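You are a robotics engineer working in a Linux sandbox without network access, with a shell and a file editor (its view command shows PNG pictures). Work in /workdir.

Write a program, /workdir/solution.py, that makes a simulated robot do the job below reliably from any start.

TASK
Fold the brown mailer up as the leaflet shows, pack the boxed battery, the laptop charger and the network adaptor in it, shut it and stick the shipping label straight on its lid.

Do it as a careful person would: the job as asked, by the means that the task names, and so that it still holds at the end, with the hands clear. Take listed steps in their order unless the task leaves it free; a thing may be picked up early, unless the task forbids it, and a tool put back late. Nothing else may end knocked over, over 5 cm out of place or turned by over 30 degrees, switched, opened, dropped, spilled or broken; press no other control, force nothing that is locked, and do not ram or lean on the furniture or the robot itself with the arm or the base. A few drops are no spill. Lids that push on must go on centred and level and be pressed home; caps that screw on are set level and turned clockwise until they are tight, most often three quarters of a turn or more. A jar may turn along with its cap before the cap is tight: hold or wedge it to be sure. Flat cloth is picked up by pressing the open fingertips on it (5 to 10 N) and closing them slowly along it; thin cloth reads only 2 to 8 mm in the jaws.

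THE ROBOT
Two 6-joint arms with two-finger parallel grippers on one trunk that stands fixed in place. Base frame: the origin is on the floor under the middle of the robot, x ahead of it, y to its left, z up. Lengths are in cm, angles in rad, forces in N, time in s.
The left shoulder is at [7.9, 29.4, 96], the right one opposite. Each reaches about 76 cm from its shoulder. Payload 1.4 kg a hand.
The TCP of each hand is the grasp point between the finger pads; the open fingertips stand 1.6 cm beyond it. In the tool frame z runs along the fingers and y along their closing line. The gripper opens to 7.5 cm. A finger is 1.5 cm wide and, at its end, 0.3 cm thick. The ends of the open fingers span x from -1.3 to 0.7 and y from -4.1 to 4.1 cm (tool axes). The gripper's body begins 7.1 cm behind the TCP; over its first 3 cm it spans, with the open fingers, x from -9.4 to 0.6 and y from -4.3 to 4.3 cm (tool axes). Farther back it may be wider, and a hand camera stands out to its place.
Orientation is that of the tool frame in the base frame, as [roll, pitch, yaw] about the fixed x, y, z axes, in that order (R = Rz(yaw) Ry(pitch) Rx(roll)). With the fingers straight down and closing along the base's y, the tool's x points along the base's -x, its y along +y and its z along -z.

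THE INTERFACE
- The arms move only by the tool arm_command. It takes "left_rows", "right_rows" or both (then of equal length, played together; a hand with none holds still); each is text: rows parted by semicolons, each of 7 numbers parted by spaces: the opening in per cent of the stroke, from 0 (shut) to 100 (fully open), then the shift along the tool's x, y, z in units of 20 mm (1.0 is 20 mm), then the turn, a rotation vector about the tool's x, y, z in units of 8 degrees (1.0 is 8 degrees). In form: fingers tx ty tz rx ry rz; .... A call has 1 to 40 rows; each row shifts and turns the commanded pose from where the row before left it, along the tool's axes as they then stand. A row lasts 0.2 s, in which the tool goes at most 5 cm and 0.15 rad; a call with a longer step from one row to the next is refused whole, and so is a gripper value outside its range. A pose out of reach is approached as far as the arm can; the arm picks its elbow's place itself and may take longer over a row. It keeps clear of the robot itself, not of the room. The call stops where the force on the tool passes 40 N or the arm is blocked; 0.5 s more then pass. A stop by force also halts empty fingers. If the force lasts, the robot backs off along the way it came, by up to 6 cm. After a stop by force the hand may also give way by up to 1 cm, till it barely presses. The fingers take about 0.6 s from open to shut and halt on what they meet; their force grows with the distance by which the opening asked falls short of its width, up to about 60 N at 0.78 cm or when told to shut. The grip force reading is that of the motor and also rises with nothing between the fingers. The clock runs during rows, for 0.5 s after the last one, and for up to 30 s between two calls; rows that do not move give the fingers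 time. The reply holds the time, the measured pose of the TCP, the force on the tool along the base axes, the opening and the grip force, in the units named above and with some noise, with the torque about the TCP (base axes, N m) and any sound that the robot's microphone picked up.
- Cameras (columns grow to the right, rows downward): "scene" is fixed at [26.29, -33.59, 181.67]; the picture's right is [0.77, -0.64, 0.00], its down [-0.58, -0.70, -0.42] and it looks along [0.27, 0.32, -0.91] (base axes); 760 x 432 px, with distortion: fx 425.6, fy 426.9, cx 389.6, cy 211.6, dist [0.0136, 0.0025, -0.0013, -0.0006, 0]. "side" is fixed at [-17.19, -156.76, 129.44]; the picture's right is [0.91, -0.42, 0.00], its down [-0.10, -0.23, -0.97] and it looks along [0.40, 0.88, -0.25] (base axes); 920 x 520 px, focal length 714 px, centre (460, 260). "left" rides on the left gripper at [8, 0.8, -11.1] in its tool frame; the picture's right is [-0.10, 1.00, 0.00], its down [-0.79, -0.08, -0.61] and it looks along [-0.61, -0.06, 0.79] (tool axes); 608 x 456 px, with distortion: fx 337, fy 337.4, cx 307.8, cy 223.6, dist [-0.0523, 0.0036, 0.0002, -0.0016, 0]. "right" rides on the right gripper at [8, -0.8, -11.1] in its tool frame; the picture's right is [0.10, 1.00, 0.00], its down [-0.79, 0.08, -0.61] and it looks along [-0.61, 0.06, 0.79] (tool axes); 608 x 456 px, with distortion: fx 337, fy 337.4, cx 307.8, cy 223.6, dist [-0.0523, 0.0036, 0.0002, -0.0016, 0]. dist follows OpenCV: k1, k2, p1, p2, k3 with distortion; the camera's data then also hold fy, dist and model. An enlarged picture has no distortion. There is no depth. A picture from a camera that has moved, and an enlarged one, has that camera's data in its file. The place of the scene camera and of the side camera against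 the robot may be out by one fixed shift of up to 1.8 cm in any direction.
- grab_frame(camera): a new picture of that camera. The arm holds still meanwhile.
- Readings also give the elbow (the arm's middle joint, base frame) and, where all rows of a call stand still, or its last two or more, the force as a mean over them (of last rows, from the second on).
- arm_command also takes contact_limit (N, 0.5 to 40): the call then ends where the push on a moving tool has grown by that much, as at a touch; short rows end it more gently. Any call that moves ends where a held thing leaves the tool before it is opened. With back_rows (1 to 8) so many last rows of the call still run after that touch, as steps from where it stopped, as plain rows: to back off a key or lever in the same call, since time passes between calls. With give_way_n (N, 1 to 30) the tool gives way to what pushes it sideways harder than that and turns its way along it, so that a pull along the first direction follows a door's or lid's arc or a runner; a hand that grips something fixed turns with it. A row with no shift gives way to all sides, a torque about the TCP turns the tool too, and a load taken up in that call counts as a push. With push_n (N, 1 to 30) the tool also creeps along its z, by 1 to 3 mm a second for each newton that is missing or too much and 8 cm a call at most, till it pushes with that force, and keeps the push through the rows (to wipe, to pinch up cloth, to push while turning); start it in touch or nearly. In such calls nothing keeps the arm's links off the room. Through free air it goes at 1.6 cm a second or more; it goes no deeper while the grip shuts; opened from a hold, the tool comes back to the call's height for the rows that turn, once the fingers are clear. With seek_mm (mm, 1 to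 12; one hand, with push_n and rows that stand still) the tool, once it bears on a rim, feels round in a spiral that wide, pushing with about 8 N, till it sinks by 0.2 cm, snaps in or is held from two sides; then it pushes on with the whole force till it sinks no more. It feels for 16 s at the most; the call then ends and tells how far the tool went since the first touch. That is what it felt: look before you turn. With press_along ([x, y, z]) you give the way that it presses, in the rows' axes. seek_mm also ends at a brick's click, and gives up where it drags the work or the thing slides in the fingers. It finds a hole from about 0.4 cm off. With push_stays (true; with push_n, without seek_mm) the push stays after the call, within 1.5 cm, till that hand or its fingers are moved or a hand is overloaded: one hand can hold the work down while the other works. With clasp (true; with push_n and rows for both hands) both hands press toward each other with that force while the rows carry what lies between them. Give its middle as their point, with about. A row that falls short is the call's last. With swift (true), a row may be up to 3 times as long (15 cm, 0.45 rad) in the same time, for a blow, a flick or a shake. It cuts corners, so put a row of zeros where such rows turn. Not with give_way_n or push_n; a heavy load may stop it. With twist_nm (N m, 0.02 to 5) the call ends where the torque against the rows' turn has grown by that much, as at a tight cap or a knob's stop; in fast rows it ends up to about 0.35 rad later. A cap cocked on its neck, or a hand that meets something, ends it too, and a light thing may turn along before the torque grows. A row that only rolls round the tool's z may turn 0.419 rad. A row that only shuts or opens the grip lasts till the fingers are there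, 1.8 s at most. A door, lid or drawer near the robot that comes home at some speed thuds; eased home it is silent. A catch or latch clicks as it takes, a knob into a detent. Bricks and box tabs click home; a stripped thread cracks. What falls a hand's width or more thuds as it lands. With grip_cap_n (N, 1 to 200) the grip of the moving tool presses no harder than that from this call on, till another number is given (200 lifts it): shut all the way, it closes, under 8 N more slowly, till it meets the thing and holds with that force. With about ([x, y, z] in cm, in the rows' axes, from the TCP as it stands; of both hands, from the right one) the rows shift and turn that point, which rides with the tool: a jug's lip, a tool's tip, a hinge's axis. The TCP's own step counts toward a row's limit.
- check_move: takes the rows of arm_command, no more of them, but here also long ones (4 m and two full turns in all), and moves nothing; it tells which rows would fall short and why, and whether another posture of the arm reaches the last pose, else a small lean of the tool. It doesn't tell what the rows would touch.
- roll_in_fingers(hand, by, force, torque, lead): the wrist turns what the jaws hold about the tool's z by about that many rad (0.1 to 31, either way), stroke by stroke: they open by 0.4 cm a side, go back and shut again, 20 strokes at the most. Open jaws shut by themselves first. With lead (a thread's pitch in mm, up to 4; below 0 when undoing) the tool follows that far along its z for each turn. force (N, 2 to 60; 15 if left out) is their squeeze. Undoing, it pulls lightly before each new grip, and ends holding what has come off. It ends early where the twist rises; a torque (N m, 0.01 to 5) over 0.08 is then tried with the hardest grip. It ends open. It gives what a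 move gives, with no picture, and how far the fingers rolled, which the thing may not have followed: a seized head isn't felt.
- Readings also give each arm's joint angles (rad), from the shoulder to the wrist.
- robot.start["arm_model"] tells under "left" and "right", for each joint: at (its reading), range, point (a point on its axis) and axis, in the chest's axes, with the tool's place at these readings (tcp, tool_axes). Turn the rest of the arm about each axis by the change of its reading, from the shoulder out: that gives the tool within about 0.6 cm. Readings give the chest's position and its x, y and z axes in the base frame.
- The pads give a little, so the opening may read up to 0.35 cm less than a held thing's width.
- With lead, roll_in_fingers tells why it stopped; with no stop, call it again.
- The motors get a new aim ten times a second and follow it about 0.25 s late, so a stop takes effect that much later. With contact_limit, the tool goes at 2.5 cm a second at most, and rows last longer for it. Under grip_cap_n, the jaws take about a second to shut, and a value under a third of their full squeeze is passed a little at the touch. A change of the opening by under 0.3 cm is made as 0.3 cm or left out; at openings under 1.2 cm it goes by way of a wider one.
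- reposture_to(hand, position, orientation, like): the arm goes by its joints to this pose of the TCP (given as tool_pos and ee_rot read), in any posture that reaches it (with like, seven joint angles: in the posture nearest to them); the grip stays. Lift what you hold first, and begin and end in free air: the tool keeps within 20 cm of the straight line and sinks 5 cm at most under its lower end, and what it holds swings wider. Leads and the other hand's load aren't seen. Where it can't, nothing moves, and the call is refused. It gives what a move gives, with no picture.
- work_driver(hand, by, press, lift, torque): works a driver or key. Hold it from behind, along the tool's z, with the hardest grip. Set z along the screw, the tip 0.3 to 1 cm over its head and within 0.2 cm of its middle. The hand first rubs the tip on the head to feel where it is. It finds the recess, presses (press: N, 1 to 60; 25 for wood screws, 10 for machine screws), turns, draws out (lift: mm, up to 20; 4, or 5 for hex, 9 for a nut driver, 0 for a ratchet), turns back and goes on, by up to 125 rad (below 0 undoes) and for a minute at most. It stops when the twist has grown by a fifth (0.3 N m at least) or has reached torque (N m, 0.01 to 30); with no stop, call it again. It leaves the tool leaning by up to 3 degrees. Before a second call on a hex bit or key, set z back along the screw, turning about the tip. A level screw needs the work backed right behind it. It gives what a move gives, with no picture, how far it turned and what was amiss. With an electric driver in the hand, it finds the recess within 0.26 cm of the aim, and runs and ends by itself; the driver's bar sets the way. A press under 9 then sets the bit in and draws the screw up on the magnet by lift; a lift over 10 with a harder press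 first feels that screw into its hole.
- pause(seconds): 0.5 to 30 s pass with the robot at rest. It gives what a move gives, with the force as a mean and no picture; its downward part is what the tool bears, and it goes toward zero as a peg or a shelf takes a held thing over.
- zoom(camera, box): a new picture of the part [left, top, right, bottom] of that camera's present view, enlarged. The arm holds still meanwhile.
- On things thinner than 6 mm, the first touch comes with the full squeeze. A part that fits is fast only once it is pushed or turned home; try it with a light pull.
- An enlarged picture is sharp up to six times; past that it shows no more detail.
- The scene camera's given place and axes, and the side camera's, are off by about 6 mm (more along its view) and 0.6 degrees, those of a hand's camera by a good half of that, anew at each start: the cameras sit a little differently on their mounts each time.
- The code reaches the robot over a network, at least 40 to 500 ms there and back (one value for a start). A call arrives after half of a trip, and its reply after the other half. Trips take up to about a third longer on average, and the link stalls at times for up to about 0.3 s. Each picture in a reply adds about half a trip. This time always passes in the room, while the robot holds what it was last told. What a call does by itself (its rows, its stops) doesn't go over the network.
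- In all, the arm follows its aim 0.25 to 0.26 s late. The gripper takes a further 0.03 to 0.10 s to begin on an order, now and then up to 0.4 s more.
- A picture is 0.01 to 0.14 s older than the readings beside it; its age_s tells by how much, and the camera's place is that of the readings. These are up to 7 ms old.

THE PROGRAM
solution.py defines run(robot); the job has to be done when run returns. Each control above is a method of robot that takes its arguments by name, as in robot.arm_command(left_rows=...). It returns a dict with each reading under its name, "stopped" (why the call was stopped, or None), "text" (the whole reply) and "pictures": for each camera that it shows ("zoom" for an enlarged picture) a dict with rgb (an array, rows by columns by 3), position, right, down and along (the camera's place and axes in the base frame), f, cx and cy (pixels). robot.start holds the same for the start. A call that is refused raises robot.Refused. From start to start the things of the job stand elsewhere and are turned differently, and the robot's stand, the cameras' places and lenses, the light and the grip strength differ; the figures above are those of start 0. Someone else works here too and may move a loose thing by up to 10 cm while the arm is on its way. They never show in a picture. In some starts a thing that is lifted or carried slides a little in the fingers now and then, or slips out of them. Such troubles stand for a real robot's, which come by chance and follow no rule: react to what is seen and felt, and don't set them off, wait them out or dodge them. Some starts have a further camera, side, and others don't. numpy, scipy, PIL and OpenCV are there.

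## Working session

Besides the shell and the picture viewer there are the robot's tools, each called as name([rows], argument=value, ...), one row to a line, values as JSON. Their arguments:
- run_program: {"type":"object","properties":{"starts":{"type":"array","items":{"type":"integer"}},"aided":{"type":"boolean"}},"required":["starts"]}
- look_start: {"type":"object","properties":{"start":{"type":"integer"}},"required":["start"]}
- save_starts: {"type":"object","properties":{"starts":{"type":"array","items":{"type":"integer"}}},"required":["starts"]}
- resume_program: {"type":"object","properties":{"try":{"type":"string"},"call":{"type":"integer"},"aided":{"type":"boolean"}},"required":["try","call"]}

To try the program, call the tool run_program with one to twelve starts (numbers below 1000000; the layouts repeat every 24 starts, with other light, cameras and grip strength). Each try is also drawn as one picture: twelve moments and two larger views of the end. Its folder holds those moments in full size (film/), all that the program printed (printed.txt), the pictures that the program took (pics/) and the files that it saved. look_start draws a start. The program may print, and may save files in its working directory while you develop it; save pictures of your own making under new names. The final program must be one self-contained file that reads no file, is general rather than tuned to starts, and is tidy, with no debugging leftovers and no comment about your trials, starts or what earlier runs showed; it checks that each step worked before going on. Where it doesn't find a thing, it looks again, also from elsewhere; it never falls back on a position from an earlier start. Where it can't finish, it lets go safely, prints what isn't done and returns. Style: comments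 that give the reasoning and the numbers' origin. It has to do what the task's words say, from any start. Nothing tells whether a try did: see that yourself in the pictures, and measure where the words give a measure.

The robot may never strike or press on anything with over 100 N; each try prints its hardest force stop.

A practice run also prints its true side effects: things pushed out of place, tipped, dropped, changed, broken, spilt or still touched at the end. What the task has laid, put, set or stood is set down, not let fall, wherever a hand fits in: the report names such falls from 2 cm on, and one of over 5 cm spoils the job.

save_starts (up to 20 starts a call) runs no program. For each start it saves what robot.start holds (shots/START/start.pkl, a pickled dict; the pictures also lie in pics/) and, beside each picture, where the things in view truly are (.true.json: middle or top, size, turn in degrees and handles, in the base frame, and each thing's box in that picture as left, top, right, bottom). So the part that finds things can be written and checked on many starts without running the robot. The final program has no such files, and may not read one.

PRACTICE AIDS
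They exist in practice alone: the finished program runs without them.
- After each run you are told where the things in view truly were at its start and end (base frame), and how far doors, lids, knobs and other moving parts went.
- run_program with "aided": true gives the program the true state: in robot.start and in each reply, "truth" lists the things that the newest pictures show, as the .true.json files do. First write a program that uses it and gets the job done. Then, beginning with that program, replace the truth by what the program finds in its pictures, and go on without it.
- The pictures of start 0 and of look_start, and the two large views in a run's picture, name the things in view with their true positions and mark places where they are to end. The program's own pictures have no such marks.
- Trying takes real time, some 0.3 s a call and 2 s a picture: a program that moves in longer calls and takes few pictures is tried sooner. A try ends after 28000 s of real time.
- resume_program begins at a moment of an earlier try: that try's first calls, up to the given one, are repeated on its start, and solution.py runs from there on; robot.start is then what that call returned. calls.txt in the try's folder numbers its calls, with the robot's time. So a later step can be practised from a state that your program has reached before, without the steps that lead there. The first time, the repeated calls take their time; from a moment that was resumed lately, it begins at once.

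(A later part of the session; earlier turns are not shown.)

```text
truly, at the start (base frame, cm): brown mailer middle [38.1, -4.1, 74.1], turned -88.0 degrees; boxed battery middle [35.9, 37.7, 74.8], turned -99.0 degrees; brown mailer inside top [38.5, -4.1, 74.3], turned -88.0 degrees; laptop charger middle [62.1, 20.1, 75.1], turned -177.0 degrees; network adaptor middle [30.4, -34.3, 74.8], turned -54.0 degrees; shipping label middle [62.1, -24.1, 81.5], turned -93.0 degrees; brown mailer left front ear middle [29.2, 7.7, 74.1], turned to -0.0 degrees (shut 90.0, open 0.0); brown mailer left outer wall middle [37.5, 9.9, 74.1], turned to -0.0 degrees (shut 90.0, open 0.0); brown mailer left wall top middle [37.4, 13.9, 74.1], turned to 0.0 degrees (shut 90.0, open 0.0); brown mailer left inner wall middle [37.2, 17.8, 74.1], turned to 0.0 degrees (shut 90.0, open 0.0); brown mailer front wall middle [29.6, -4.4, 74.1], turned to -0.0 degrees (shut 90.0, open 0.0); brown mailer left back ear middle [46.0, 8.4, 74.1], turned to 0.0 degrees (shut 90.0, open 0.0); brown mailer right front ear middle [30.2, -16.6, 74.1], turned to -0.0 degrees (shut 90.0, open 0.0); brown mailer right outer wall middle [38.7, -18.1, 74.1], turned to -0.0 degrees (shut 90.0, open 0.0); brown mailer right wall top middle [38.9, -22.1, 74.1], turned to 0.0 degrees (shut 90.0, open 0.0); brown mailer back wall middle [46.7, -3.7, 74.1], turned to -0.0 degrees (shut 90.0, open 0.0)
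truly, at the end (base frame, cm): brown mailer middle [41.6, -1.2, 74.2], turned -76.0 degrees; boxed battery middle [35.9, 37.7, 74.8], turned -99.0 degrees; brown mailer inside top [42.0, -1.1, 74.3], turned -76.0 degrees; laptop charger middle [48.9, 40.0, 75.1], turned -180.0 degrees; network adaptor middle [30.4, -34.3, 74.8], turned -54.0 degrees; shipping label middle [62.1, -24.1, 81.5], turned -93.0 degrees; brown mailer left inner wall middle [36.5, 20.1, 74.2], turned to -0.0 degrees (shut 90.0, open 0.0); brown mailer right front ear middle [36.3, -14.9, 74.2], turned to 0.5 degrees (shut 90.0, open 0.0); brown mailer left wall top middle [37.4, 16.3, 74.2], turned to -0.1 degrees (shut 90.0, open 0.0); brown mailer right inner wall middle [46.7, -22.4, 74.2], turned to -0.0 degrees (shut 90.0, open 0.0); brown mailer right wall top middle [45.8, -18.6, 74.2], turned to -0.0 degrees (shut 90.0, open 0.0); brown mailer left outer wall middle [38.3, 12.5, 74.2], turned to 0.1 degrees (shut 90.0, open 0.0); brown mailer left front ear middle [30.6, 8.7, 74.2], turned to 0.1 degrees (shut 90.0, open 0.0); brown mailer right outer wall middle [44.9, -14.8, 74.2], turned to 0.1 degrees (shut 90.0, open 0.0); brown mailer left back ear middle [46.9, 12.6, 74.2], turned to 0.2 degrees (shut 90.0, open 0.0); brown mailer front wall middle [33.3, -3.2, 74.2], turned to -0.5 degrees (shut 90.0, open 0.0)
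truly, parts that move: brown mailer left front ear turns from 90 (shut) to 0 (open) degrees: -0 at the start, -0 to 0.1 on the way, 0.1 at the end; brown mailer left outer wall turns from 90 (shut) to 0 (open) degrees: -0 at the start, -0 to 0.2 on the way, 0.1 at the end; brown mailer left wall top turns from 90 (shut) to 0 (open) degrees: 0 at the start, -0.1 to 0 on the way, -0.1 at the end; brown mailer left inner wall turns from 90 (shut) to 0 (open) degrees: 0 at the start, 0 to 0 on the way, -0 at the end; brown mailer front wall turns from 90 (shut) to 0 (open) degrees: -0 at the start, -0.9 to 0.4 on the way, -0.5 at the end; brown mailer left back ear turns from 90 (shut) to 0 (open) degrees: 0 at the start, 0 to 0.2 on the way, 0.2 at the end; brown mailer right front ear turns from 90 (shut) to 0 (open) degrees: -0 at the start, -0 to 0.5 on the way, 0.5 at the end; brown mailer right outer wall turns from 90 (shut) to 0 (open) degrees: -0 at the start, -0 to 0.1 on the way, 0.1 at the end

start 12: the program ran to its end; ended at 162 s after 97 calls; force stops 0; side effects: none; picture: runs/140_start12/film.png
truly, at the start (base frame, cm): brown mailer middle [52.2, 8.5, 74.1], turned 109.0 degrees; boxed battery middle [66.7, 27.1, 74.8], turned -3.0 degrees; brown mailer inside top [51.8, 8.4, 74.3], turned 109.0 degrees; laptop charger middle [49.6, 35.5, 75.1], turned 153.0 degrees; network adaptor middle [38.6, -50.2, 74.8], turned 136.0 degrees; shipping label middle [66.3, -35.6, 81.5], turned -115.0 degrees; brown mailer right lid wing middle [32.4, 14.2, 74.1], turned to 0.0 degrees (shut 90.0, open 0.0); brown mailer right back ear middle [40.3, 17.2, 74.1], turned to 0.0 degrees (shut 90.0, open 0.0); brown mailer right outer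 wall middle [47.6, 21.7, 74.1], turned to -0.0 degrees (shut 90.0, open 0.0); brown mailer right wall top middle [46.3, 25.5, 74.1], turned to 0.0 degrees (shut 90.0, open 0.0); brown mailer right inner wall middle [45.0, 29.2, 74.1], turned to 0.0 degrees (shut 90.0, open 0.0); brown mailer lid middle [36.2, 2.9, 74.1], turned to -0.0 degrees (shut 90.0, open 0.0); brown mailer back wall middle [44.1, 5.7, 74.1], turned to -0.0 degrees (shut 90.0, open 0.0); brown mailer tuck flap middle [28.7, 0.3, 74.1], turned to -0.0 degrees (shut 90.0, open 0.0); brown mailer right front ear middle [56.1, 22.8, 74.1], turned to -0.0 degrees (shut 90.0, open 0.0); brown mailer front wall middle [60.3, 11.4, 74.1], turned to -0.0 degrees (shut 90.0, open 0.0)
truly, at the end (base frame, cm): brown mailer middle [52.2, 8.5, 74.1], turned 109.0 degrees; boxed battery middle [66.7, 27.1, 74.8], turned -3.0 degrees; brown mailer inside top [51.8, 8.4, 74.3], turned 109.0 degrees; laptop charger middle [49.6, 35.5, 75.1], turned 153.0 degrees; network adaptor middle [38.6, -50.2, 74.8], turned 136.0 degrees; shipping label middle [66.3, -35.6, 81.5], turned -115.0 degrees; brown mailer right inner wall middle [45.0, 29.2, 74.1], turned to 0.0 degrees (shut 90.0, open 0.0); brown mailer right wall top middle [46.3, 25.5, 74.1], turned to 0.0 degrees (shut 90.0, open 0.0); brown mailer right lid wing middle [32.4, 14.2, 74.1], turned to 0.0 degrees (shut 90.0, open 0.0); brown mailer right back ear middle [40.3, 17.2, 74.1], turned to 0.0 degrees (shut 90.0, open 0.0); brown mailer right outer wall middle [47.6, 21.7, 74.1], turned to -0.0 degrees (shut 90.0, open 0.0); brown mailer left lid wing middle [40.3, -8.2, 74.1], turned to 0.0 degrees (shut 90.0, open 0.0); brown mailer right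 front ear middle [56.1, 22.8, 74.1], turned to -0.0 degrees (shut 90.0, open 0.0); brown mailer lid middle [36.2, 2.9, 74.1], turned to -0.0 degrees (shut 90.0, open 0.0); brown mailer back wall middle [44.1, 5.7, 74.1], turned to -0.0 degrees (shut 90.0, open 0.0); brown mailer tuck flap middle [28.7, 0.3, 74.1], turned to -0.0 degrees (shut 90.0, open 0.0)
truly, parts that move: brown mailer right lid wing turns from 90 (shut) to 0 (open) degrees: 0 at the start, 0 to 0 on the way, 0 at the end; brown mailer right back ear turns from 90 (shut) to 0 (open) degrees: 0 at the start, 0 to 0 on the way, 0 at the end; brown mailer right outer wall turns from 90 (shut) to 0 (open) degrees: -0 at the start, -0 to -0 on the way, -0 at the end; brown mailer right wall top turns from 90 (shut) to 0 (open) degrees: 0 at the start, 0 to 0 on the way, 0 at the end; brown mailer right inner wall turns from 90 (shut) to 0 (open) degrees: 0 at the start, 0 to 0 on the way, 0 at the end; brown mailer lid turns from 90 (shut) to 0 (open) degrees: -0 at the start, -0 to -0 on the way, -0 at the end; brown mailer back wall turns from 90 (shut) to 0 (open) degrees: -0 at the start, -0 to -0 on the way, -0 at the end; brown mailer tuck flap turns from 90 (shut) to 0 (open) degrees: -0 at the start, -0 to -0 on the way, -0 at the end

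start 14: the program ran to its end; ended at 515 s after 250 calls; force stops 0; side effects: none; picture: runs/140_start14/film.png
truly, at the start (base frame, cm): brown mailer middle [47.6, 2.0, 74.1], turned -120.0 degrees; boxed battery middle [52.0, 40.3, 74.8], turned 109.0 degrees; brown mailer inside top [47.9, 1.8, 74.3], turned -120.0 degrees; laptop charger middle [31.2, 43.1, 75.1], turned 69.0 degrees; network adaptor middle [36.7, -32.8, 74.8], turned -91.0 degrees; shipping label middle [56.2, -30.5, 81.5], turned -108.0 degrees; brown mailer right front ear middle [34.3, -4.4, 74.1], turned to -0.0 degrees (shut 90.0, open 0.0); brown mailer right wall top middle [38.7, -13.7, 74.1], turned to 0.0 degrees (shut 90.0, open 0.0); brown mailer right outer wall middle [40.7, -10.2, 74.1], turned to -0.0 degrees (shut 90.0, open 0.0); brown mailer right inner wall middle [36.8, -17.0, 74.1], turned to 0.0 degrees (shut 90.0, open 0.0); brown mailer left front ear middle [46.3, 16.7, 74.1], turned to -0.0 degrees (shut 90.0, open 0.0); brown mailer front wall middle [40.2, 6.2, 74.1], turned to -0.0 degrees (shut 90.0, open 0.0); brown mailer right back ear middle [48.9, -12.7, 74.1], turned to 0.0 degrees (shut 90.0, open 0.0); brown mailer left outer wall middle [54.5, 14.1, 74.1], turned to -0.0 degrees (shut 90.0, open 0.0); brown mailer left wall top middle [56.5, 17.6, 74.1], turned to 0.0 degrees (shut 90.0, open 0.0); brown mailer left inner wall middle [58.4, 21.0, 74.1], turned to 0.0 degrees (shut 90.0, open 0.0)
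truly, at the end (base frame, cm): brown mailer middle [41.4, -2.7, 74.1], turned -86.0 degrees; boxed battery middle [52.0, 40.3, 74.8], turned 109.0 degrees; brown mailer inside top [41.8, -2.7, 74.3], turned -86.0 degrees; laptop charger middle [31.2, 43.1, 75.1], turned 69.0 degrees; network adaptor middle [40.2, -43.8, 74.8], turned -45.0 degrees; shipping label middle [56.2, -30.5, 81.5], turned -108.0 degrees; brown mailer right front ear middle [36.9, -15.2, 77.6], turned to -1.2 degrees (shut 90.0, open 0.0); brown mailer right inner wall middle [43.0, -24.5, 74.2], turned to 0.3 degrees (shut 90.0, open 0.0); brown mailer left inner wall middle [39.8, 19.1, 74.2], turned to 0.1 degrees (shut 90.0, open 0.0); brown mailer right wall top middle [42.7, -20.6, 74.2], turned to -0.3 degrees (shut 90.0, open 0.0); brown mailer right lid wing middle [48.1, -14.1, 86.0], turned to 0.0 degrees (shut 90.0, open 0.0); brown mailer left wall top middle [40.0, 15.2, 74.2], turned to 0.1 degrees (shut 90.0, open 0.0); brown mailer right outer wall middle [42.4, -16.7, 74.2], turned to 0.0 degrees (shut 90.0, open 0.0); brown mailer left front ear middle [35.1, 9.0, 77.6], turned to -1.2 degrees (shut 90.0, open 0.0); brown mailer left lid wing middle [46.3, 9.6, 86.0], turned to 0.0 degrees (shut 90.0, open 0.0); brown mailer right back ear middle [48.0, -14.3, 77.6], turned to -12.8 degrees (shut 90.0, open 0.0)
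truly, parts that move: brown mailer right front ear turns from 90 (shut) to 0 (open) degrees: -0 at the start, -9.8 to -0 on the way, -1.2 at the end; brown mailer right wall top turns from 90 (shut) to 0 (open) degrees: 0 at the start, -0.4 to 0 on the way, -0.3 at the end; brown mailer right outer wall turns from 90 (shut) to 0 (open) degrees: -0 at the start, -0.1 to 3.5 on the way, 0 at the end; brown mailer right inner wall turns from 90 (shut) to 0 (open) degrees: 0 at the start, 0 to 0.4 on the way, 0.3 at the end; brown mailer left front ear turns from 90 (shut) to 0 (open) degrees: -0 at the start, -9.8 to -0 on the way, -1.2 at the end; brown mailer front wall turns from 90 (shut) to 0 (open) degrees: -0 at the start, -0.5 to 141.2 on the way, 82.1 at the end; brown mailer right back ear turns from 90 (shut) to 0 (open) degrees: 0 at the start, -30.9 to 0.1 on the way, -12.8 at the end; brown mailer left outer wall turns from 90 (shut) to 0 (open) degrees: -0 at the start, -0 to 6.2 on the way, 0.6 at the end

start 15: the program ran to its end; ended at 191 s after 99 calls; force stops 0; side effects: none; picture: runs/140_start15/film.png
truly, at the start (base frame, cm): brown mailer middle [50.8, 15.6, 74.1], turned 54.0 degrees; boxed battery middle [54.6, 46.0, 74.8], turned 23.0 degrees; brown mailer inside top [50.4, 15.9, 74.3], turned 54.0 degrees; laptop charger middle [36.5, 45.6, 75.1], turned -72.0 degrees; network adaptor middle [31.9, -27.8, 74.8], turned 62.0 degrees; shipping label middle [45.5, -30.5, 81.5], turned -97.0 degrees; brown mailer lid middle [37.0, 25.5, 74.1], turned to -0.0 degrees (shut 90.0, open 0.0); brown mailer left lid wing middle [30.2, 15.7, 74.1], turned to 0.0 degrees (shut 90.0, open 0.0); brown mailer tuck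 flap middle [30.4, 30.1, 74.1], turned to -0.0 degrees (shut 90.0, open 0.0); brown mailer back wall middle [43.8, 20.6, 74.1], turned to -0.0 degrees (shut 90.0, open 0.0); brown mailer left back ear middle [36.9, 10.6, 74.1], turned to 0.0 degrees (shut 90.0, open 0.0); brown mailer left inner wall middle [38.0, -2.2, 74.1], turned to 0.0 degrees (shut 90.0, open 0.0); brown mailer left wall top middle [40.3, 1.0, 74.1], turned to 0.0 degrees (shut 90.0, open 0.0); brown mailer right lid wing middle [44.0, 35.1, 74.1], turned to 0.0 degrees (shut 90.0, open 0.0); brown mailer left outer wall middle [42.6, 4.2, 74.1], turned to -0.0 degrees (shut 90.0, open 0.0); brown mailer right back ear middle [51.0, 30.4, 74.1], turned to 0.0 degrees (shut 90.0, open 0.0)
truly, at the end (base frame, cm): brown mailer middle [51.0, 0.0, 74.2], turned 12.0 degrees; boxed battery middle [47.1, 51.5, 74.8], turned 134.0 degrees; brown mailer inside top [50.9, 0.4, 74.3], turned 12.0 degrees; laptop charger middle [36.5, 45.6, 75.1], turned -72.0 degrees; network adaptor middle [31.9, -27.8, 74.8], turned 62.0 degrees; shipping label middle [45.5, -30.5, 81.5], turned -97.0 degrees; label feeder middle [50.0, -31.0, 77.7], turned -97.0 degrees; brown mailer tuck flap middle [45.9, 24.5, 74.2], turned to 0.0 degrees (shut 90.0, open 0.0); brown mailer left lid wing middle [36.0, 14.1, 74.2], turned to 0.0 degrees (shut 90.0, open 0.0); brown mailer lid middle [47.6, 16.6, 74.1], turned to 0.0 degrees (shut 90.0, open 0.0); brown mailer left front ear middle [40.8, -10.6, 74.2], turned to 0.0 degrees (shut 90.0, open 0.0); brown mailer left inner wall middle [29.5, -4.4, 74.2], turned to -0.0 degrees (shut 90.0, open 0.0); brown mailer left back ear middle [37.4, 5.8, 74.2], turned to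 0.0 degrees (shut 90.0, open 0.0); brown mailer left wall top middle [33.4, -3.6, 74.2], turned to -0.0 degrees (shut 90.0, open 0.0); brown mailer left outer wall middle [37.3, -2.8, 74.2], turned to 0.0 degrees (shut 90.0, open 0.0); brown mailer back wall middle [49.2, 8.4, 74.2], turned to -0.0 degrees (shut 90.0, open 0.0)
truly, parts that move: brown mailer lid turns from 90 (shut) to 0 (open) degrees: -0 at the start, -0 to -0 on the way, 0 at the end; brown mailer left lid wing turns from 90 (shut) to 0 (open) degrees: 0 at the start, 0 to 0 on the way, 0 at the end; brown mailer tuck flap turns from 90 (shut) to 0 (open) degrees: -0 at the start, -0 to -0 on the way, 0 at the end; brown mailer back wall turns from 90 (shut) to 0 (open) degrees: -0 at the start, -0 to -0 on the way, -0 at the end; brown mailer left back ear turns from 90 (shut) to 0 (open) degrees: 0 at the start, 0 to 0 on the way, 0 at the end; brown mailer left inner wall turns from 90 (shut) to 0 (open) degrees: 0 at the start, 0 to 0 on the way, -0 at the end; brown mailer left wall top turns from 90 (shut) to 0 (open) degrees: 0 at the start, 0 to 0 on the way, -0 at the end; brown mailer right lid wing turns from 90 (shut) to 0 (open) degrees: 0 at the start, 0 to 0 on the way, 0 at the end

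start 16: the program ran to its end; ended at 702 s after 312 calls; force stops 0; side effects: sp box lid is still touched; sp box right dust is still touched; picture: runs/140_start16/film.png
truly, at the start (base frame, cm): brown mailer middle [39.0, -3.7, 74.1], turned -78.0 degrees; boxed battery middle [58.6, 26.4, 74.8], turned 80.0 degrees; brown mailer inside top [39.4, -3.6, 74.3], turned -78.0 degrees; laptop charger middle [44.9, 33.5, 75.1], turned 121.0 degrees; network adaptor middle [53.8, -23.3, 74.8], turned -92.0 degrees; shipping label middle [43.2, -46.2, 81.5], turned -65.0 degrees; brown mailer left front ear middle [28.3, 6.5, 74.1], turned to -0.0 degrees (shut 90.0, open 0.0); brown mailer left outer wall middle [36.2, 10.0, 74.1], turned to -0.0 degrees (shut 90.0, open 0.0); brown mailer left wall top middle [35.3, 13.9, 74.1], turned to 0.0 degrees (shut 90.0, open 0.0); brown mailer left inner wall middle [34.5, 17.7, 74.1], turned to 0.0 degrees (shut 90.0, open 0.0); brown mailer left back ear middle [44.8, 9.9, 74.1], turned to 0.0 degrees (shut 90.0, open 0.0); brown mailer front wall middle [30.7, -5.4, 74.1], turned to -0.0 degrees (shut 90.0, open 0.0); brown mailer right front ear middle [33.3, -17.3, 74.1], turned to -0.0 degrees (shut 90.0, open 0.0); brown mailer back wall middle [47.4, -1.9, 74.1], turned to -0.0 degrees (shut 90.0, open 0.0); brown mailer right outer wall middle [41.9, -17.4, 74.1], turned to -0.0 degrees (shut 90.0, open 0.0); brown mailer left lid wing middle [53.1, 11.4, 74.1], turned to 0.0 degrees (shut 90.0, open 0.0)
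truly, at the end (base frame, cm): brown mailer middle [41.7, -2.6, 74.2], turned -92.0 degrees; boxed battery middle [54.3, 39.7, 74.8], turned -90.0 degrees; brown mailer inside top [42.1, -2.7, 74.3], turned -92.0 degrees; laptop charger middle [41.0, 41.7, 75.1], turned -179.0 degrees; network adaptor middle [30.9, -41.8, 74.8], turned -89.0 degrees; shipping label middle [43.2, -46.2, 81.5], turned -65.0 degrees; brown mailer right lid wing middle [47.5, -14.7, 86.0], turned to 0.8 degrees (shut 90.0, open 0.0); brown mailer right back ear middle [47.1, -15.0, 77.6], turned to -12.0 degrees (shut 90.0, open 0.0); brown mailer lid middle [48.0, -2.9, 86.1], turned to 1.6 degrees (shut 90.0, open 0.0); brown mailer tuck flap middle [48.8, -2.9, 94.1], turned to 0.0 degrees (shut 90.0, open 0.0); brown mailer back wall middle [47.1, -2.9, 77.8], turned to 82.6 degrees (shut 90.0, open 0.0); brown mailer right outer wall middle [41.2, -16.6, 74.2], turned to 0.1 degrees (shut 90.0, open 0.0); brown mailer right front ear middle [35.8, -14.6, 77.6], turned to -1.1 degrees (shut 90.0, open 0.0); brown mailer right wall top middle [41.0, -20.6, 74.2], turned to 0.1 degrees (shut 90.0, open 0.0); brown mailer front wall middle [36.3, -2.4, 77.7], turned to 81.9 degrees (shut 90.0, open 0.0); brown mailer right inner wall middle [40.9, -24.5, 74.2], turned to 0.1 degrees (shut 90.0, open 0.0)
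truly, parts that move: brown mailer left front ear turns from 90 (shut) to 0 (open) degrees: -0 at the start, -8.5 to 151.3 on the way, 86.9 at the end; brown mailer left outer wall turns from 90 (shut) to 0 (open) degrees: -0 at the start, -0.1 to 3.1 on the way, 0.2 at the end; brown mailer left wall top turns from 90 (shut) to 0 (open) degrees: 0 at the start, -0.4 to 0 on the way, -0.4 at the end; brown mailer left inner wall turns from 90 (shut) to 0 (open) degrees: 0 at the start, 0 to 0.4 on the way, 0.3 at the end; brown mailer left back ear turns from 90 (shut) to 0 (open) degrees: 0 at the start, -29.7 to 147 on the way, 83.4 at the end; brown mailer front wall turns from 90 (shut) to 0 (open) degrees: -0 at the start, -1 to 140.6 on the way, 81.9 at the end; brown mailer right front ear turns from 90 (shut) to 0 (open) degrees: -0 at the start, -8.5 to -0 on the way, -1.1 at the end; brown mailer back wall turns from 90 (shut) to 0 (open) degrees: -0 at the start, -0 to 149.1 on the way, 82.6 at the end

start 17: the program ran to its end; ended at 251 s after 138 calls; force stops 0; side effects: none; picture: runs/140_start17/film.png
truly, at the start (base frame, cm): brown mailer middle [46.3, 11.0, 74.1], turned -131.0 degrees; boxed battery middle [56.3, 42.3, 74.8], turned -80.0 degrees; brown mailer inside top [46.6, 10.7, 74.3], turned -131.0 degrees; laptop charger middle [40.1, 38.3, 75.1], turned 157.0 degrees; network adaptor middle [35.0, -16.1, 74.8], turned -124.0 degrees; shipping label middle [44.6, -29.2, 81.5], turned -65.0 degrees; brown mailer right inner wall middle [32.0, -5.5, 74.1], turned to 0.0 degrees (shut 90.0, open 0.0); brown mailer right wall top middle [34.5, -2.6, 74.1], turned to 0.0 degrees (shut 90.0, open 0.0);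 brown mailer right outer wall middle [37.1, 0.4, 74.1], turned to -0.0 degrees (shut 90.0, open 0.0); brown mailer right front ear middle [32.0, 7.3, 74.1], turned to -0.0 degrees (shut 90.0, open 0.0); brown mailer right back ear middle [44.7, -3.7, 74.1], turned to 0.0 degrees (shut 90.0, open 0.0); brown mailer right lid wing middle [51.2, -9.0, 74.1], turned to 0.0 degrees (shut 90.0, open 0.0); brown mailer front wall middle [39.9, 16.6, 74.1], turned to -0.0 degrees (shut 90.0, open 0.0); brown mailer back wall middle [52.8, 5.4, 74.1], turned to -0.0 degrees (shut 90.0, open 0.0); label feeder middle [48.6, -27.3, 77.7], turned -65.0 degrees; brown mailer lid middle [59.1, -0.2, 74.1], turned to -0.0 degrees (shut 90.0, open 0.0)
truly, at the end (base frame, cm): brown mailer middle [43.3, 13.9, 74.2], turned -85.0 degrees; boxed battery middle [53.5, 54.5, 74.8], turned -179.0 degrees; brown mailer inside top [43.7, 13.9, 74.3], turned -85.0 degrees; laptop charger middle [32.9, 58.2, 75.1], turned -180.0 degrees; network adaptor middle [32.9, -20.8, 74.8], turned -134.0 degrees; shipping label middle [44.6, -29.2, 81.5], turned -65.0 degrees; brown mailer left front ear middle [33.9, 25.2, 74.2], turned to 0.0 degrees (shut 90.0, open 0.0); brown mailer left inner wall middle [41.4, 35.7, 74.2], turned to 0.0 degrees (shut 90.0, open 0.0); brown mailer left wall top middle [41.8, 31.8, 74.2], turned to 0.1 degrees (shut 90.0, open 0.0); brown mailer left outer wall middle [42.1, 27.8, 74.2], turned to 0.0 degrees (shut 90.0, open 0.0); label feeder middle [48.6, -27.3, 77.7], turned -65.0 degrees; brown mailer front wall middle [34.8, 13.1, 74.2], turned to 0.0 degrees (shut 90.0, open 0.0); brown mailer left back ear middle [50.6, 26.7, 74.2], turned to 0.0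 degrees (shut 90.0, open 0.0); brown mailer right inner wall middle [45.3, -7.9, 74.2], turned to 0.0 degrees (shut 90.0, open 0.0); brown mailer back wall middle [51.9, 14.6, 74.2], turned to -0.0 degrees (shut 90.0, open 0.0); brown mailer left lid wing middle [59.0, 27.2, 74.2], turned to 0.0 degrees (shut 90.0, open 0.0)
truly, parts that move: brown mailer right inner wall turns from 90 (shut) to 0 (open) degrees: 0 at the start, 0 to 0 on the way, 0 at the end; brown mailer right wall top turns from 90 (shut) to 0 (open) degrees: 0 at the start, 0 to 0 on the way, 0 at the end; brown mailer right outer wall turns from 90 (shut) to 0 (open) degrees: -0 at the start, -0 to -0 on the way, -0 at the end; brown mailer right front ear turns from 90 (shut) to 0 (open) degrees: -0 at the start, -0 to -0 on the way, -0 at the end; brown mailer right back ear turns from 90 (shut) to 0 (open) degrees: 0 at the start, 0 to 0.1 on the way, 0.1 at the end; brown mailer right lid wing turns from 90 (shut) to 0 (open) degrees: 0 at the start, 0 to 0 on the way, 0 at the end; brown mailer front wall turns from 90 (shut) to 0 (open) degrees: -0 at the start, -0 to -0 on the way, 0 at the end; brown mailer back wall turns from 90 (shut) to 0 (open) degrees: -0 at the start, -0 to -0 on the way, -0 at the end

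start 18: the program ran to its end; ended at 237 s after 136 calls; force stops 0; side effects: none; picture: runs/140_start18/film.png
truly, at the start (base frame, cm): brown mailer middle [46.4, -21.0, 74.1], turned -16.0 degrees; boxed battery middle [40.9, 26.0, 74.8], turned -12.0 degrees; brown mailer inside top [46.6, -20.6, 74.3], turned -16.0 degrees; laptop charger middle [30.1, 11.0, 75.1], turned 158.0 degrees; network adaptor middle [27.8, -36.9, 74.8], turned 95.0 degrees; shipping label middle [35.1, -38.5, 81.5], turned -115.0 degrees; brown mailer left lid wing middle [39.6, -1.6, 74.1], turned to 0.0 degrees (shut 90.0, open 0.0); brown mailer left back ear middle [37.0, -9.6, 74.1], turned to 0.0 degrees (shut 90.0, open 0.0); brown mailer left inner wall middle [25.4, -15.0, 74.1], turned to 0.0 degrees (shut 90.0, open 0.0); brown mailer left wall top middle [29.1, -16.1, 74.1], turned to 0.0 degrees (shut 90.0, open 0.0); brown mailer left front ear middle [32.5, -25.7, 74.1], turned to -0.0 degrees (shut 90.0, open 0.0); label feeder middle [39.2, -40.4, 77.7], turned -115.0 degrees; brown mailer left outer wall middle [33.0, -17.2, 74.1], turned to -0.0 degrees (shut 90.0, open 0.0); brown mailer front wall middle [44.1, -29.2, 74.1], turned to -0.0 degrees (shut 90.0, open 0.0); brown mailer lid middle [51.0, -4.6, 74.1], turned to -0.0 degrees (shut 90.0, open 0.0); brown mailer tuck flap middle [53.2, 3.1, 74.1], turned to -0.0 degrees (shut 90.0, open 0.0)
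truly, at the end (base frame, cm): brown mailer middle [34.8, -13.4, 74.2], turned -53.0 degrees; boxed battery middle [46.8, 44.0, 74.8], turned 0.0 degrees; brown mailer inside top [35.1, -13.1, 74.3], turned -53.0 degrees; laptop charger middle [27.9, 38.0, 75.1], turned -135.0 degrees; network adaptor middle [27.8, -36.9, 74.8], turned 95.0 degrees; shipping label middle [35.1, -38.5, 81.5], turned -115.0 degrees; label feeder middle [39.2, -40.4, 77.7], turned -115.0 degrees; brown mailer right front ear middle [35.4, -28.1, 74.2], turned to 0.0 degrees (shut 90.0, open 0.0); brown mailer front wall middle [28.0, -18.5, 74.2], turned to -0.0 degrees (shut 90.0, open 0.0); brown mailer right outer wall middle [43.2, -24.6, 74.2], turned to 0.0 degrees (shut 90.0, open 0.0); brown mailer right wall top middle [45.6, -27.7, 74.2], turned to 0.0 degrees (shut 90.0, open 0.0); brown mailer right inner wall middle [47.9, -30.9, 74.2], turned to 0.0 degrees (shut 90.0, open 0.0); brown mailer left front ear middle [20.8, -8.7, 74.2], turned to 0.0 degrees (shut 90.0, open 0.0); brown mailer right back ear middle [48.8, -18.0, 74.2], turned to 0.0 degrees (shut 90.0, open 0.0); brown mailer back wall middle [41.7, -8.2, 74.2], turned to -0.0 degrees (shut 90.0, open 0.0); brown mailer left inner wall middle [21.7, 4.1, 74.2], turned to 0.0 degrees (shut 90.0, open 0.0)
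truly, parts that move: brown mailer left lid wing turns from 90 (shut) to 0 (open) degrees: 0 at the start, 0 to 0 on the way, 0 at the end; brown mailer left back ear turns from 90 (shut) to 0 (open) degrees: 0 at the start, 0 to 0 on the way, 0 at the end; brown mailer left inner wall turns from 90 (shut) to 0 (open) degrees: 0 at the start, 0 to 0 on the way, 0 at the end; brown mailer left wall top turns from 90 (shut) to 0 (open) degrees: 0 at the start, 0 to 0 on the way, -0 at the end; brown mailer left front ear turns from 90 (shut) to 0 (open) degrees: -0 at the start, -0 to -0 on the way, 0 at the end; brown mailer left outer wall turns from 90 (shut) to 0 (open) degrees: -0 at the start, -0 to -0 on the way, -0 at the end; brown mailer front wall turns from 90 (shut) to 0 (open) degrees: -0 at the start, -0 to -0 on the way, -0 at the end; brown mailer lid turns from 90 (shut) to 0 (open) degrees: -0 at the start, -0 to 1 on the way, 0 at the end

start 19: the program ran to its end; ended at 147 s after 83 calls; force stops 0; side effects: none; picture: runs/140_start19/film.png
truly, at the start (base frame, cm): brown mailer middle [49.2, 0.9, 74.1], turned 122.0 degrees; boxed battery middle [58.3, 30.8, 74.8], turned -99.0 degrees; brown mailer inside top [48.9, 0.6, 74.3], turned 122.0 degrees; laptop charger middle [48.2, 28.4, 75.1], turned 51.0 degrees; network adaptor middle [44.7, -29.5, 74.8], turned 129.0 degrees; shipping label middle [59.6, -40.6, 81.5], turned -73.0 degrees; brown mailer right inner wall middle [37.5, 19.3, 74.1], turned to 0.0 degrees (shut 90.0, open 0.0); brown mailer right wall top middle [39.6, 16.0, 74.1], turned to 0.0 degrees (shut 90.0, open 0.0); brown mailer left lid wing middle [41.3, -18.2, 74.1], turned to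 0.0 degrees (shut 90.0, open 0.0); brown mailer right outer wall middle [41.7, 12.7, 74.1], turned to -0.0 degrees (shut 90.0, open 0.0); brown mailer tuck flap middle [28.1, -12.5, 74.1], turned to -0.0 degrees (shut 90.0, open 0.0); brown mailer right front ear middle [49.8, 15.6, 74.1], turned to -0.0 degrees (shut 90.0, open 0.0); label feeder middle [63.9, -39.3, 77.7], turned -73.0 degrees
truly, at the end (base frame, cm): brown mailer middle [49.2, 0.9, 74.1], turned 122.0 degrees; boxed battery middle [58.3, 30.8, 74.8], turned -99.0 degrees; brown mailer inside top [48.9, 0.6, 74.3], turned 122.0 degrees; laptop charger middle [45.6, 38.9, 75.1], turned -40.0 degrees; network adaptor middle [44.7, -29.5, 74.8], turned 129.0 degrees; shipping label middle [59.6, -40.6, 81.5], turned -73.0 degrees; brown mailer right inner wall middle [37.5, 19.3, 74.1], turned to 0.0 degrees (shut 90.0, open 0.0); brown mailer right wall top middle [39.6, 16.0, 74.1], turned to 0.0 degrees (shut 90.0, open 0.0); brown mailer left lid wing middle [41.3, -18.2, 74.1], turned to 0.0 degrees (shut 90.0, open 0.0); brown mailer tuck flap middle [28.1, -12.5, 74.1], turned to -0.0 degrees (shut 90.0, open 0.0); brown mailer right outer wall middle [41.7, 12.7, 74.1], turned to -0.0 degrees (shut 90.0, open 0.0); brown mailer lid middle [34.9, -8.2, 74.1], turned to -0.0 degrees (shut 90.0, open 0.0); brown mailer right back ear middle [35.6, 6.6, 74.1], turned to 0.0 degrees (shut 90.0, open 0.0); brown mailer right front ear middle [49.8, 15.6, 74.1], turned to -0.0 degrees (shut 90.0, open 0.0); brown mailer left back ear middle [48.6, -13.9, 74.1], turned to 0.0 degrees (shut 90.0, open 0.0); brown mailer right lid wing middle [28.7, 1.9, 74.1], turned to 0.0 degrees (shut 90.0,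 open 0.0)
truly, parts that move: brown mailer right inner wall turns from 90 (shut) to 0 (open) degrees: 0 at the start, 0 to 0 on the way, 0 at the end; brown mailer right wall top turns from 90 (shut) to 0 (open) degrees: 0 at the start, 0 to 0 on the way, 0 at the end; brown mailer left lid wing turns from 90 (shut) to 0 (open) degrees: 0 at the start, 0 to 0 on the way, 0 at the end; brown mailer right outer wall turns from 90 (shut) to 0 (open) degrees: -0 at the start, -0 to -0 on the way, -0 at the end; brown mailer tuck flap turns from 90 (shut) to 0 (open) degrees: -0 at the start, -0 to -0 on the way, -0 at the end; brown mailer right front ear turns from 90 (shut) to 0 (open) degrees: -0 at the start, -0 to -0 on the way, -0 at the end; brown mailer lid turns from 90 (shut) to 0 (open) degrees: -0 at the start, -0 to -0 on the way, -0 at the end; brown mailer left back ear turns from 90 (shut) to 0 (open) degrees: 0 at the start, 0 to 0 on the way, 0 at the end

start 22: the program ran to its end; ended at 277 s after 136 calls; force stops 0; side effects: none; picture: runs/140_start22/film.png
truly, at the start (base frame, cm): brown mailer middle [36.0, -4.2, 74.1], turned -111.0 degrees; boxed battery middle [33.9, 33.5, 74.8], turned -35.0 degrees; brown mailer inside top [36.4, -4.4, 74.3], turned -111.0 degrees; laptop charger middle [27.2, 18.0, 75.1], turned -158.0 degrees; network adaptor middle [30.6, -44.8, 74.8], turned -108.0 degrees; shipping label middle [47.5, -42.2, 81.5], turned -56.0 degrees; brown mailer left front ear middle [32.6, 10.1, 74.1], turned to -0.0 degrees (shut 90.0, open 0.0); brown mailer left outer wall middle [41.1, 8.9, 74.1], turned to -0.0 degrees (shut 90.0, open 0.0); brown mailer left wall top middle [42.5,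 12.6, 74.1], turned to 0.0 degrees (shut 90.0, open 0.0); brown mailer front wall middle [28.1, -1.2, 74.1], turned to -0.0 degrees (shut 90.0, open 0.0); brown mailer left inner wall middle [43.9, 16.2, 74.1], turned to 0.0 degrees (shut 90.0, open 0.0); brown mailer right wall top middle [29.6, -21.0, 74.1], turned to 0.0 degrees (shut 90.0, open 0.0); brown mailer right inner wall middle [28.2, -24.6, 74.1], turned to 0.0 degrees (shut 90.0, open 0.0); brown mailer right outer wall middle [31.0, -17.3, 74.1], turned to -0.0 degrees (shut 90.0, open 0.0); brown mailer left back ear middle [48.2, 4.1, 74.1], turned to 0.0 degrees (shut 90.0, open 0.0); brown mailer right back ear middle [39.5, -18.6, 74.1], turned to 0.0 degrees (shut 90.0, open 0.0)
truly, at the end (base frame, cm): brown mailer middle [41.9, -6.8, 74.1], turned -99.0 degrees; boxed battery middle [33.9, 33.5, 74.8], turned -35.0 degrees; brown mailer inside top [42.3, -6.9, 74.3], turned -99.0 degrees; laptop charger middle [27.2, 18.0, 75.1], turned -158.0 degrees; network adaptor middle [30.6, -44.8, 74.8], turned -108.0 degrees; shipping label middle [47.5, -42.2, 81.5], turned -56.0 degrees; brown mailer right inner wall middle [38.7, -28.5, 74.2], turned to -0.0 degrees (shut 90.0, open 0.0); brown mailer right wall top middle [39.2, -24.6, 74.2], turned to -0.0 degrees (shut 90.0, open 0.0); brown mailer right front ear middle [31.8, -17.6, 74.2], turned to 0.0 degrees (shut 90.0, open 0.0); brown mailer right outer wall middle [39.8, -20.7, 74.2], turned to 0.0 degrees (shut 90.0, open 0.0); label feeder middle [51.2, -39.7, 77.7], turned -56.0 degrees; brown mailer right back ear middle [48.4, -20.1, 74.2], turned to 0.1 degrees (shut 90.0, open 0.0); brown mailer left inner wall middle [45.2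, 14.8, 74.2], turned to -0.0 degrees (shut 90.0, open 0.0); brown mailer left wall top middle [44.6, 11.0, 74.2], turned to -0.0 degrees (shut 90.0, open 0.0); brown mailer left front ear middle [35.4, 6.4, 74.2], turned to 0.0 degrees (shut 90.0, open 0.0); brown mailer front wall middle [33.5, -5.6, 74.2], turned to 0.0 degrees (shut 90.0, open 0.0)
truly, parts that move: brown mailer left front ear turns from 90 (shut) to 0 (open) degrees: -0 at the start, -0 to -0 on the way, 0 at the end; brown mailer left outer wall turns from 90 (shut) to 0 (open) degrees: -0 at the start, -0 to 0.3 on the way, 0.1 at the end; brown mailer left wall top turns from 90 (shut) to 0 (open) degrees: 0 at the start, 0 to 0 on the way, -0 at the end; brown mailer front wall turns from 90 (shut) to 0 (open) degrees: -0 at the start, -0 to 1.1 on the way, 0 at the end; brown mailer left inner wall turns from 90 (shut) to 0 (open) degrees: 0 at the start, 0 to 0 on the way, -0 at the end; brown mailer right wall top turns from 90 (shut) to 0 (open) degrees: 0 at the start, 0 to 0 on the way, -0 at the end; brown mailer right inner wall turns from 90 (shut) to 0 (open) degrees: 0 at the start, 0 to 0 on the way, -0 at the end; brown mailer right outer wall turns from 90 (shut) to 0 (open) degrees: -0 at the start, -0 to 0.3 on the way, 0 at the end
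```

```bash
cd /workdir; cat dev/brief.sh; for s in 8 12 15 17 18 19 22; do echo "== $s"; tail -n 14 runs/140_start$s/printed.txt | cut -c1-170; done
```

```text
#!/bin/bash
cd /workdir; n=$(ls runs | tail -1 | cut -d_ -f1)
for d in runs/${1:-$n}_start${2:-*}; do echo "#### $d"; grep -E 'slip|again|FAIL|STOP|PRINT|ERR|moved|tilt|packed|^  label|lift|^== (close|label)|Error|File' $d/log.txt | cut -c1-${W:-150}; done
== 8
== 12
== 15
== 17
== 18
== 19
== 22
```

```bash
cd /workdir; for s in 8 12 15 17 18 19 22; do echo "== $s"; tail -n 12 runs/140_start$s/log.txt | cut -c1-170; done
```

```text
== 8
                           lambda a, b: all(map(free, line(a, b))) and lead(a, b) < most)
  File "solution.py", line 101, in cheapest_route
    if i in reached or (i and not passable(nodes[route[-2]], nodes[i])):
                                  ~~~~~~~~^^^^^^^^^^^^^^^^^^^^^^^^^^^^
  File "solution.py", line 1738, in <lambda>
    lambda a, b: all(map(free, line(a, b))) and lead(a, b) < most)
                                                ~~~~^^^^^^
  File "solution.py", line 1719, in lead
    for A, B in zip(poses, poses[1:] * flat):
                           ~~~~~~~~~~^~~~~~
TypeError: can't multiply sequence by non-int of type 'numpy.bool'

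== 12
                           lambda a, b: all(map(free, line(a, b))) and lead(a, b) < most)
  File "solution.py", line 101, in cheapest_route
    if i in reached or (i and not passable(nodes[route[-2]], nodes[i])):
                                  ~~~~~~~~^^^^^^^^^^^^^^^^^^^^^^^^^^^^
  File "solution.py", line 1738, in <lambda>
    lambda a, b: all(map(free, line(a, b))) and lead(a, b) < most)
                                                ~~~~^^^^^^
  File "solution.py", line 1719, in lead
    for A, B in zip(poses, poses[1:] * flat):
                           ~~~~~~~~~~^~~~~~
TypeError: can't multiply sequence by non-int of type 'numpy.bool'

== 15
                           lambda a, b: all(map(free, line(a, b))) and lead(a, b) < most)
  File "solution.py", line 101, in cheapest_route
    if i in reached or (i and not passable(nodes[route[-2]], nodes[i])):
                                  ~~~~~~~~^^^^^^^^^^^^^^^^^^^^^^^^^^^^
  File "solution.py", line 1738, in <lambda>
    lambda a, b: all(map(free, line(a, b))) and lead(a, b) < most)
                                                ~~~~^^^^^^
  File "solution.py", line 1719, in lead
    for A, B in zip(poses, poses[1:] * flat):
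                           ~~~~~~~~~~^~~~~~
TypeError: can't multiply sequence by non-int of type 'numpy.bool'

== 17
                           lambda a, b: all(map(free, line(a, b))) and lead(a, b) < most)
  File "solution.py", line 101, in cheapest_route
    if i in reached or (i and not passable(nodes[route[-2]], nodes[i])):
                                  ~~~~~~~~^^^^^^^^^^^^^^^^^^^^^^^^^^^^
  File "solution.py", line 1738, in <lambda>
    lambda a, b: all(map(free, line(a, b))) and lead(a, b) < most)
                                                ~~~~^^^^^^
  File "solution.py", line 1719, in lead
    for A, B in zip(poses, poses[1:] * flat):
                           ~~~~~~~~~~^~~~~~
TypeError: can't multiply sequence by non-int of type 'numpy.bool'

== 18
                           lambda a, b: all(map(free, line(a, b))) and lead(a, b) < most)
  File "solution.py", line 101, in cheapest_route
    if i in reached or (i and not passable(nodes[route[-2]], nodes[i])):
                                  ~~~~~~~~^^^^^^^^^^^^^^^^^^^^^^^^^^^^
  File "solution.py", line 1738, in <lambda>
    lambda a, b: all(map(free, line(a, b))) and lead(a, b) < most)
                                                ~~~~^^^^^^
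  File "solution.py", line 1719, in lead
    for A, B in zip(poses, poses[1:] * flat):
                           ~~~~~~~~~~^~~~~~
TypeError: can't multiply sequence by non-int of type 'numpy.bool'

== 19
                           lambda a, b: all(map(free, line(a, b))) and lead(a, b) < most)
  File "solution.py", line 101, in cheapest_route
    if i in reached or (i and not passable(nodes[route[-2]], nodes[i])):
                                  ~~~~~~~~^^^^^^^^^^^^^^^^^^^^^^^^^^^^
  File "solution.py", line 1738, in <lambda>
    lambda a, b: all(map(free, line(a, b))) and lead(a, b) < most)
                                                ~~~~^^^^^^
  File "solution.py", line 1719, in lead
    for A, B in zip(poses, poses[1:] * flat):
                           ~~~~~~~~~~^~~~~~
TypeError: can't multiply sequence by non-int of type 'numpy.bool'

== 22
                           lambda a, b: all(map(free, line(a, b))) and lead(a, b) < most)
  File "solution.py", line 101, in cheapest_route
    if i in reached or (i and not passable(nodes[route[-2]], nodes[i])):
                                  ~~~~~~~~^^^^^^^^^^^^^^^^^^^^^^^^^^^^
  File "solution.py", line 1738, in <lambda>
    lambda a, b: all(map(free, line(a, b))) and lead(a, b) < most)
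                                                ~~~~^^^^^^
  File "solution.py", line 1719, in lead
    for A, B in zip(poses, poses[1:] * flat):
                           ~~~~~~~~~~^~~~~~
TypeError: can't multiply sequence by non-int of type 'numpy.bool'
```

```bash
cd /workdir; sed -i 's/zip(poses, poses\[1:\] \* flat)/zip(poses, poses[1:] if flat else [])/' src/56_place.py; grep -n "\] \* " src/*.py | grep -v "^src/28" | cut -c1-170 | head -60; for s in 2 14 16; do echo "== $s"; tail -n 14 runs/140_start$s/log.txt | cut -c1-170; done
```

```text
src/10_geom.py:75:    return pose(A[:3, :3] @ rot(turn * t), A[:3, 3] * (1 - t) + B[:3, 3] * t)
src/10_geom.py:137:            along += [(*unit(b - a), 0)] * n
src/10_geom.py:196:    r = math.hypot(w[0], w[1]) - LINKS[1, 0] - LINKS[4, 2] * math.sin(pitch)
src/10_geom.py:197:    h = w[2] - LINKS[4, 2] * math.cos(pitch)
src/30_motion.py:30:    SPREAD = np.array([rad(2)] * 6 + [rad(0.7)] * 2 + [0.7] * 3 + [rad(0.25)] * 3 + [0.2] * 3)
src/30_motion.py:144:            owners += [k] * n
src/30_motion.py:179:        self.move(side, [(self.aim[side], self.push[side])] * rows, opening=opening, **options)
src/30_motion.py:186:                self.move(side, [(self.aim[side], self.push[side][:3] + lag * (2, 2, 3.5))] * 2, **options)
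src/40_cell.py:171:                        self.arms.move(side, [shifted(T, -T[:3, 2] * 3), shifted(T, UP * 2 - T[:3, 2] * 6)], 6)
src/45_survey.py:86:    x, score = search(view, [(stuff, [slab.outline])], z + ITEM_SIZES[name][2] * 0.7, centre, half,
src/45_survey.py:154:        return ["blank"] * (cell.B is None) + ["label"] * (cell.label is None) + [n for n in ITEM_SIZES if n not in cell.items]
src/45_survey.py:203:    x, _ = fit_outline([view], model, "card", np.zeros(6), [rad(4)] * 3 + [1.5] * 3, (5, 4, 3, 2, 1, 0.5, 0.3))
src/45_survey.py:235:    sigma = np.concatenate([(5, 5, 0.2), [rad(0.5)] * 3, [0.9] * 3, Calibration.SPREAD, Calibration.SPREAD])
src/48_track.py:14:    return sum(np.vdot(view.shadow(parts), view.maps["brown"] * view.clear) / view.scale(parts[0][1][:3, 3]) ** 2
src/48_track.py:41:    brown = np.pad(small(view.maps["brown"] * view.clear), 24)
src/50_hand.py:118:        return self.pose(angle), self.frame(angle)[:3, 2] * self.force * effort
src/53_items.py:140:    arms.move(side, [(T @ pose(p=-UP * 3), push)] * 2 + [(T, push)], 6)
src/53_items.py:189:            cell.arms.move(side, [goal @ G] * 2, 5, carrying=True)
src/56_place.py:135:        arms.move_both(lambda s: [(T, 4 * (way - UP)) for T, way in track[s] + track[s][-1:] * 2], 8)
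src/56_place.py:147:    cell.arms.move(side, [B @ mirror(side, shifted(held, UP * 0.2)) for B in path + path[-1:] * 2], 8)
src/60_fold.py:55:    return tool(point, (-16, 35 + 0.15 * angle, 90)), F[:3, 2] * 2 * (angle > 0)
src/60_fold.py:115:    angle = np.clip(cell.angles["back"] + cell.angles["lid"] * 0.6 - 9, 10, 70)
src/60_fold.py:195:    hand.move([(held, cell.arms.push[hand.side][2] * UP), (held, -force * UP)], 8)
src/60_fold.py:196:    cell.angles.update({wall: angle, "lid": cell.angles["lid"] * (panel == "front")})
src/60_fold.py:239:    return one_finger(point, lean, opening, -X), F[:3, 2] * force, opening
src/60_fold.py:289:    return one_finger(apply(F, (15.7, 2, -0.3)), lean, 100, X), F[:3, 2] * force
src/60_fold.py:331:        hand.move([hand.aim] * 2 + [shifted(T, -0.3 * UP)] * 2, 4, (shut + 0.6) / STROKE)
src/60_fold.py:335:    hand.move([T] * 3, opening=22)
src/60_fold.py:338:        hand.move([(T, wrench(T, -force * UP, np.array([0.3, 0, -7.0])))] * 2, opening=opening)
src/60_fold.py:346:    hand.leave(T[:3, 2] * -9)
src/65_pack.py:69:    arms.move(side, [(shifted(T, up), push)] * 2 + [(shifted(T, UP * 3), push)], 4, carrying=True)
src/65_pack.py:71:    arms.move(side, [(T, push)] * 2, 4, carrying=True)
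src/70_close.py:68:    push = frames["right wing"][:3, 2] * 2.3 * effort + frames["lid"][:3, 2] * np.interp(lid, (0, 30), (0, 1))
src/70_close.py:85:    return panel_frames({**UPRIGHT, "lid": lid})["lid"][:3, 2] * force
src/70_close.py:115:    hand.draw_off(hand.aim[:3, 2] * -8)
src/80_label.py:60:    arms.move("right", [(around, push)] * 2, 5)
src/80_label.py:70:        arms.move("right", [(curled, push + UP * force)] * 3, 4)
src/80_label.py:112:    off = shifted(T, T[:3, 1] * np.sign(T[2, 1]) * 0.4)
== 2
   place 39.7 6.7 -88 -> 40.5 0.0 -89 3.0
FAIL ends  end] + list(filter(free, spots)), (1, 1, 15),
                           lambda a, b: all(map(free, line(a, b))) and lead(a, b) < most)
  File "solution.py", line 101, in cheapest_route
    if i in reached or (i and not passable(nodes[route[-2]], nodes[i])):
                                  ~~~~~~~~^^^^^^^^^^^^^^^^^^^^^^^^^^^^
  File "solution.py", line 1738, in <lambda>
    lambda a, b: all(map(free, line(a, b))) and lead(a, b) < most)
                                                ~~~~^^^^^^
  File "solution.py", line 1719, in lead
    for A, B in zip(poses, poses[1:] * flat):
                           ~~~~~~~~~~^~~~~~
TypeError: can't multiply sequence by non-int of type 'numpy.bool'

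== 14
   place 41.4 -3.0 -85 -> 40.5 0.0 -96 3.0
FAIL ears  end] + list(filter(free, spots)), (1, 1, 15),
                           lambda a, b: all(map(free, line(a, b))) and lead(a, b) < most)
  File "solution.py", line 101, in cheapest_route
    if i in reached or (i and not passable(nodes[route[-2]], nodes[i])):
                                  ~~~~~~~~^^^^^^^^^^^^^^^^^^^^^^^^^^^^
  File "solution.py", line 1738, in <lambda>
    lambda a, b: all(map(free, line(a, b))) and lead(a, b) < most)
                                                ~~~~^^^^^^
  File "solution.py", line 1719, in lead
    for A, B in zip(poses, poses[1:] * flat):
                           ~~~~~~~~~~^~~~~~
TypeError: can't multiply sequence by non-int of type 'numpy.bool'

== 16
   place 42.4 -3.0 -92 -> 39.0 7.5 -89 2.8
FAIL ears  end] + list(filter(free, spots)), (1, 1, 15),
                           lambda a, b: all(map(free, line(a, b))) and lead(a, b) < most)
  File "solution.py", line 101, in cheapest_route
    if i in reached or (i and not passable(nodes[route[-2]], nodes[i])):
                                  ~~~~~~~~^^^^^^^^^^^^^^^^^^^^^^^^^^^^
  File "solution.py", line 1738, in <lambda>
    lambda a, b: all(map(free, line(a, b))) and lead(a, b) < most)
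                                                ~~~~^^^^^^
  File "solution.py", line 1719, in lead
    for A, B in zip(poses, poses[1:] * flat):
                           ~~~~~~~~~~^~~~~~
TypeError: can't multiply sequence by non-int of type 'numpy.bool'
```

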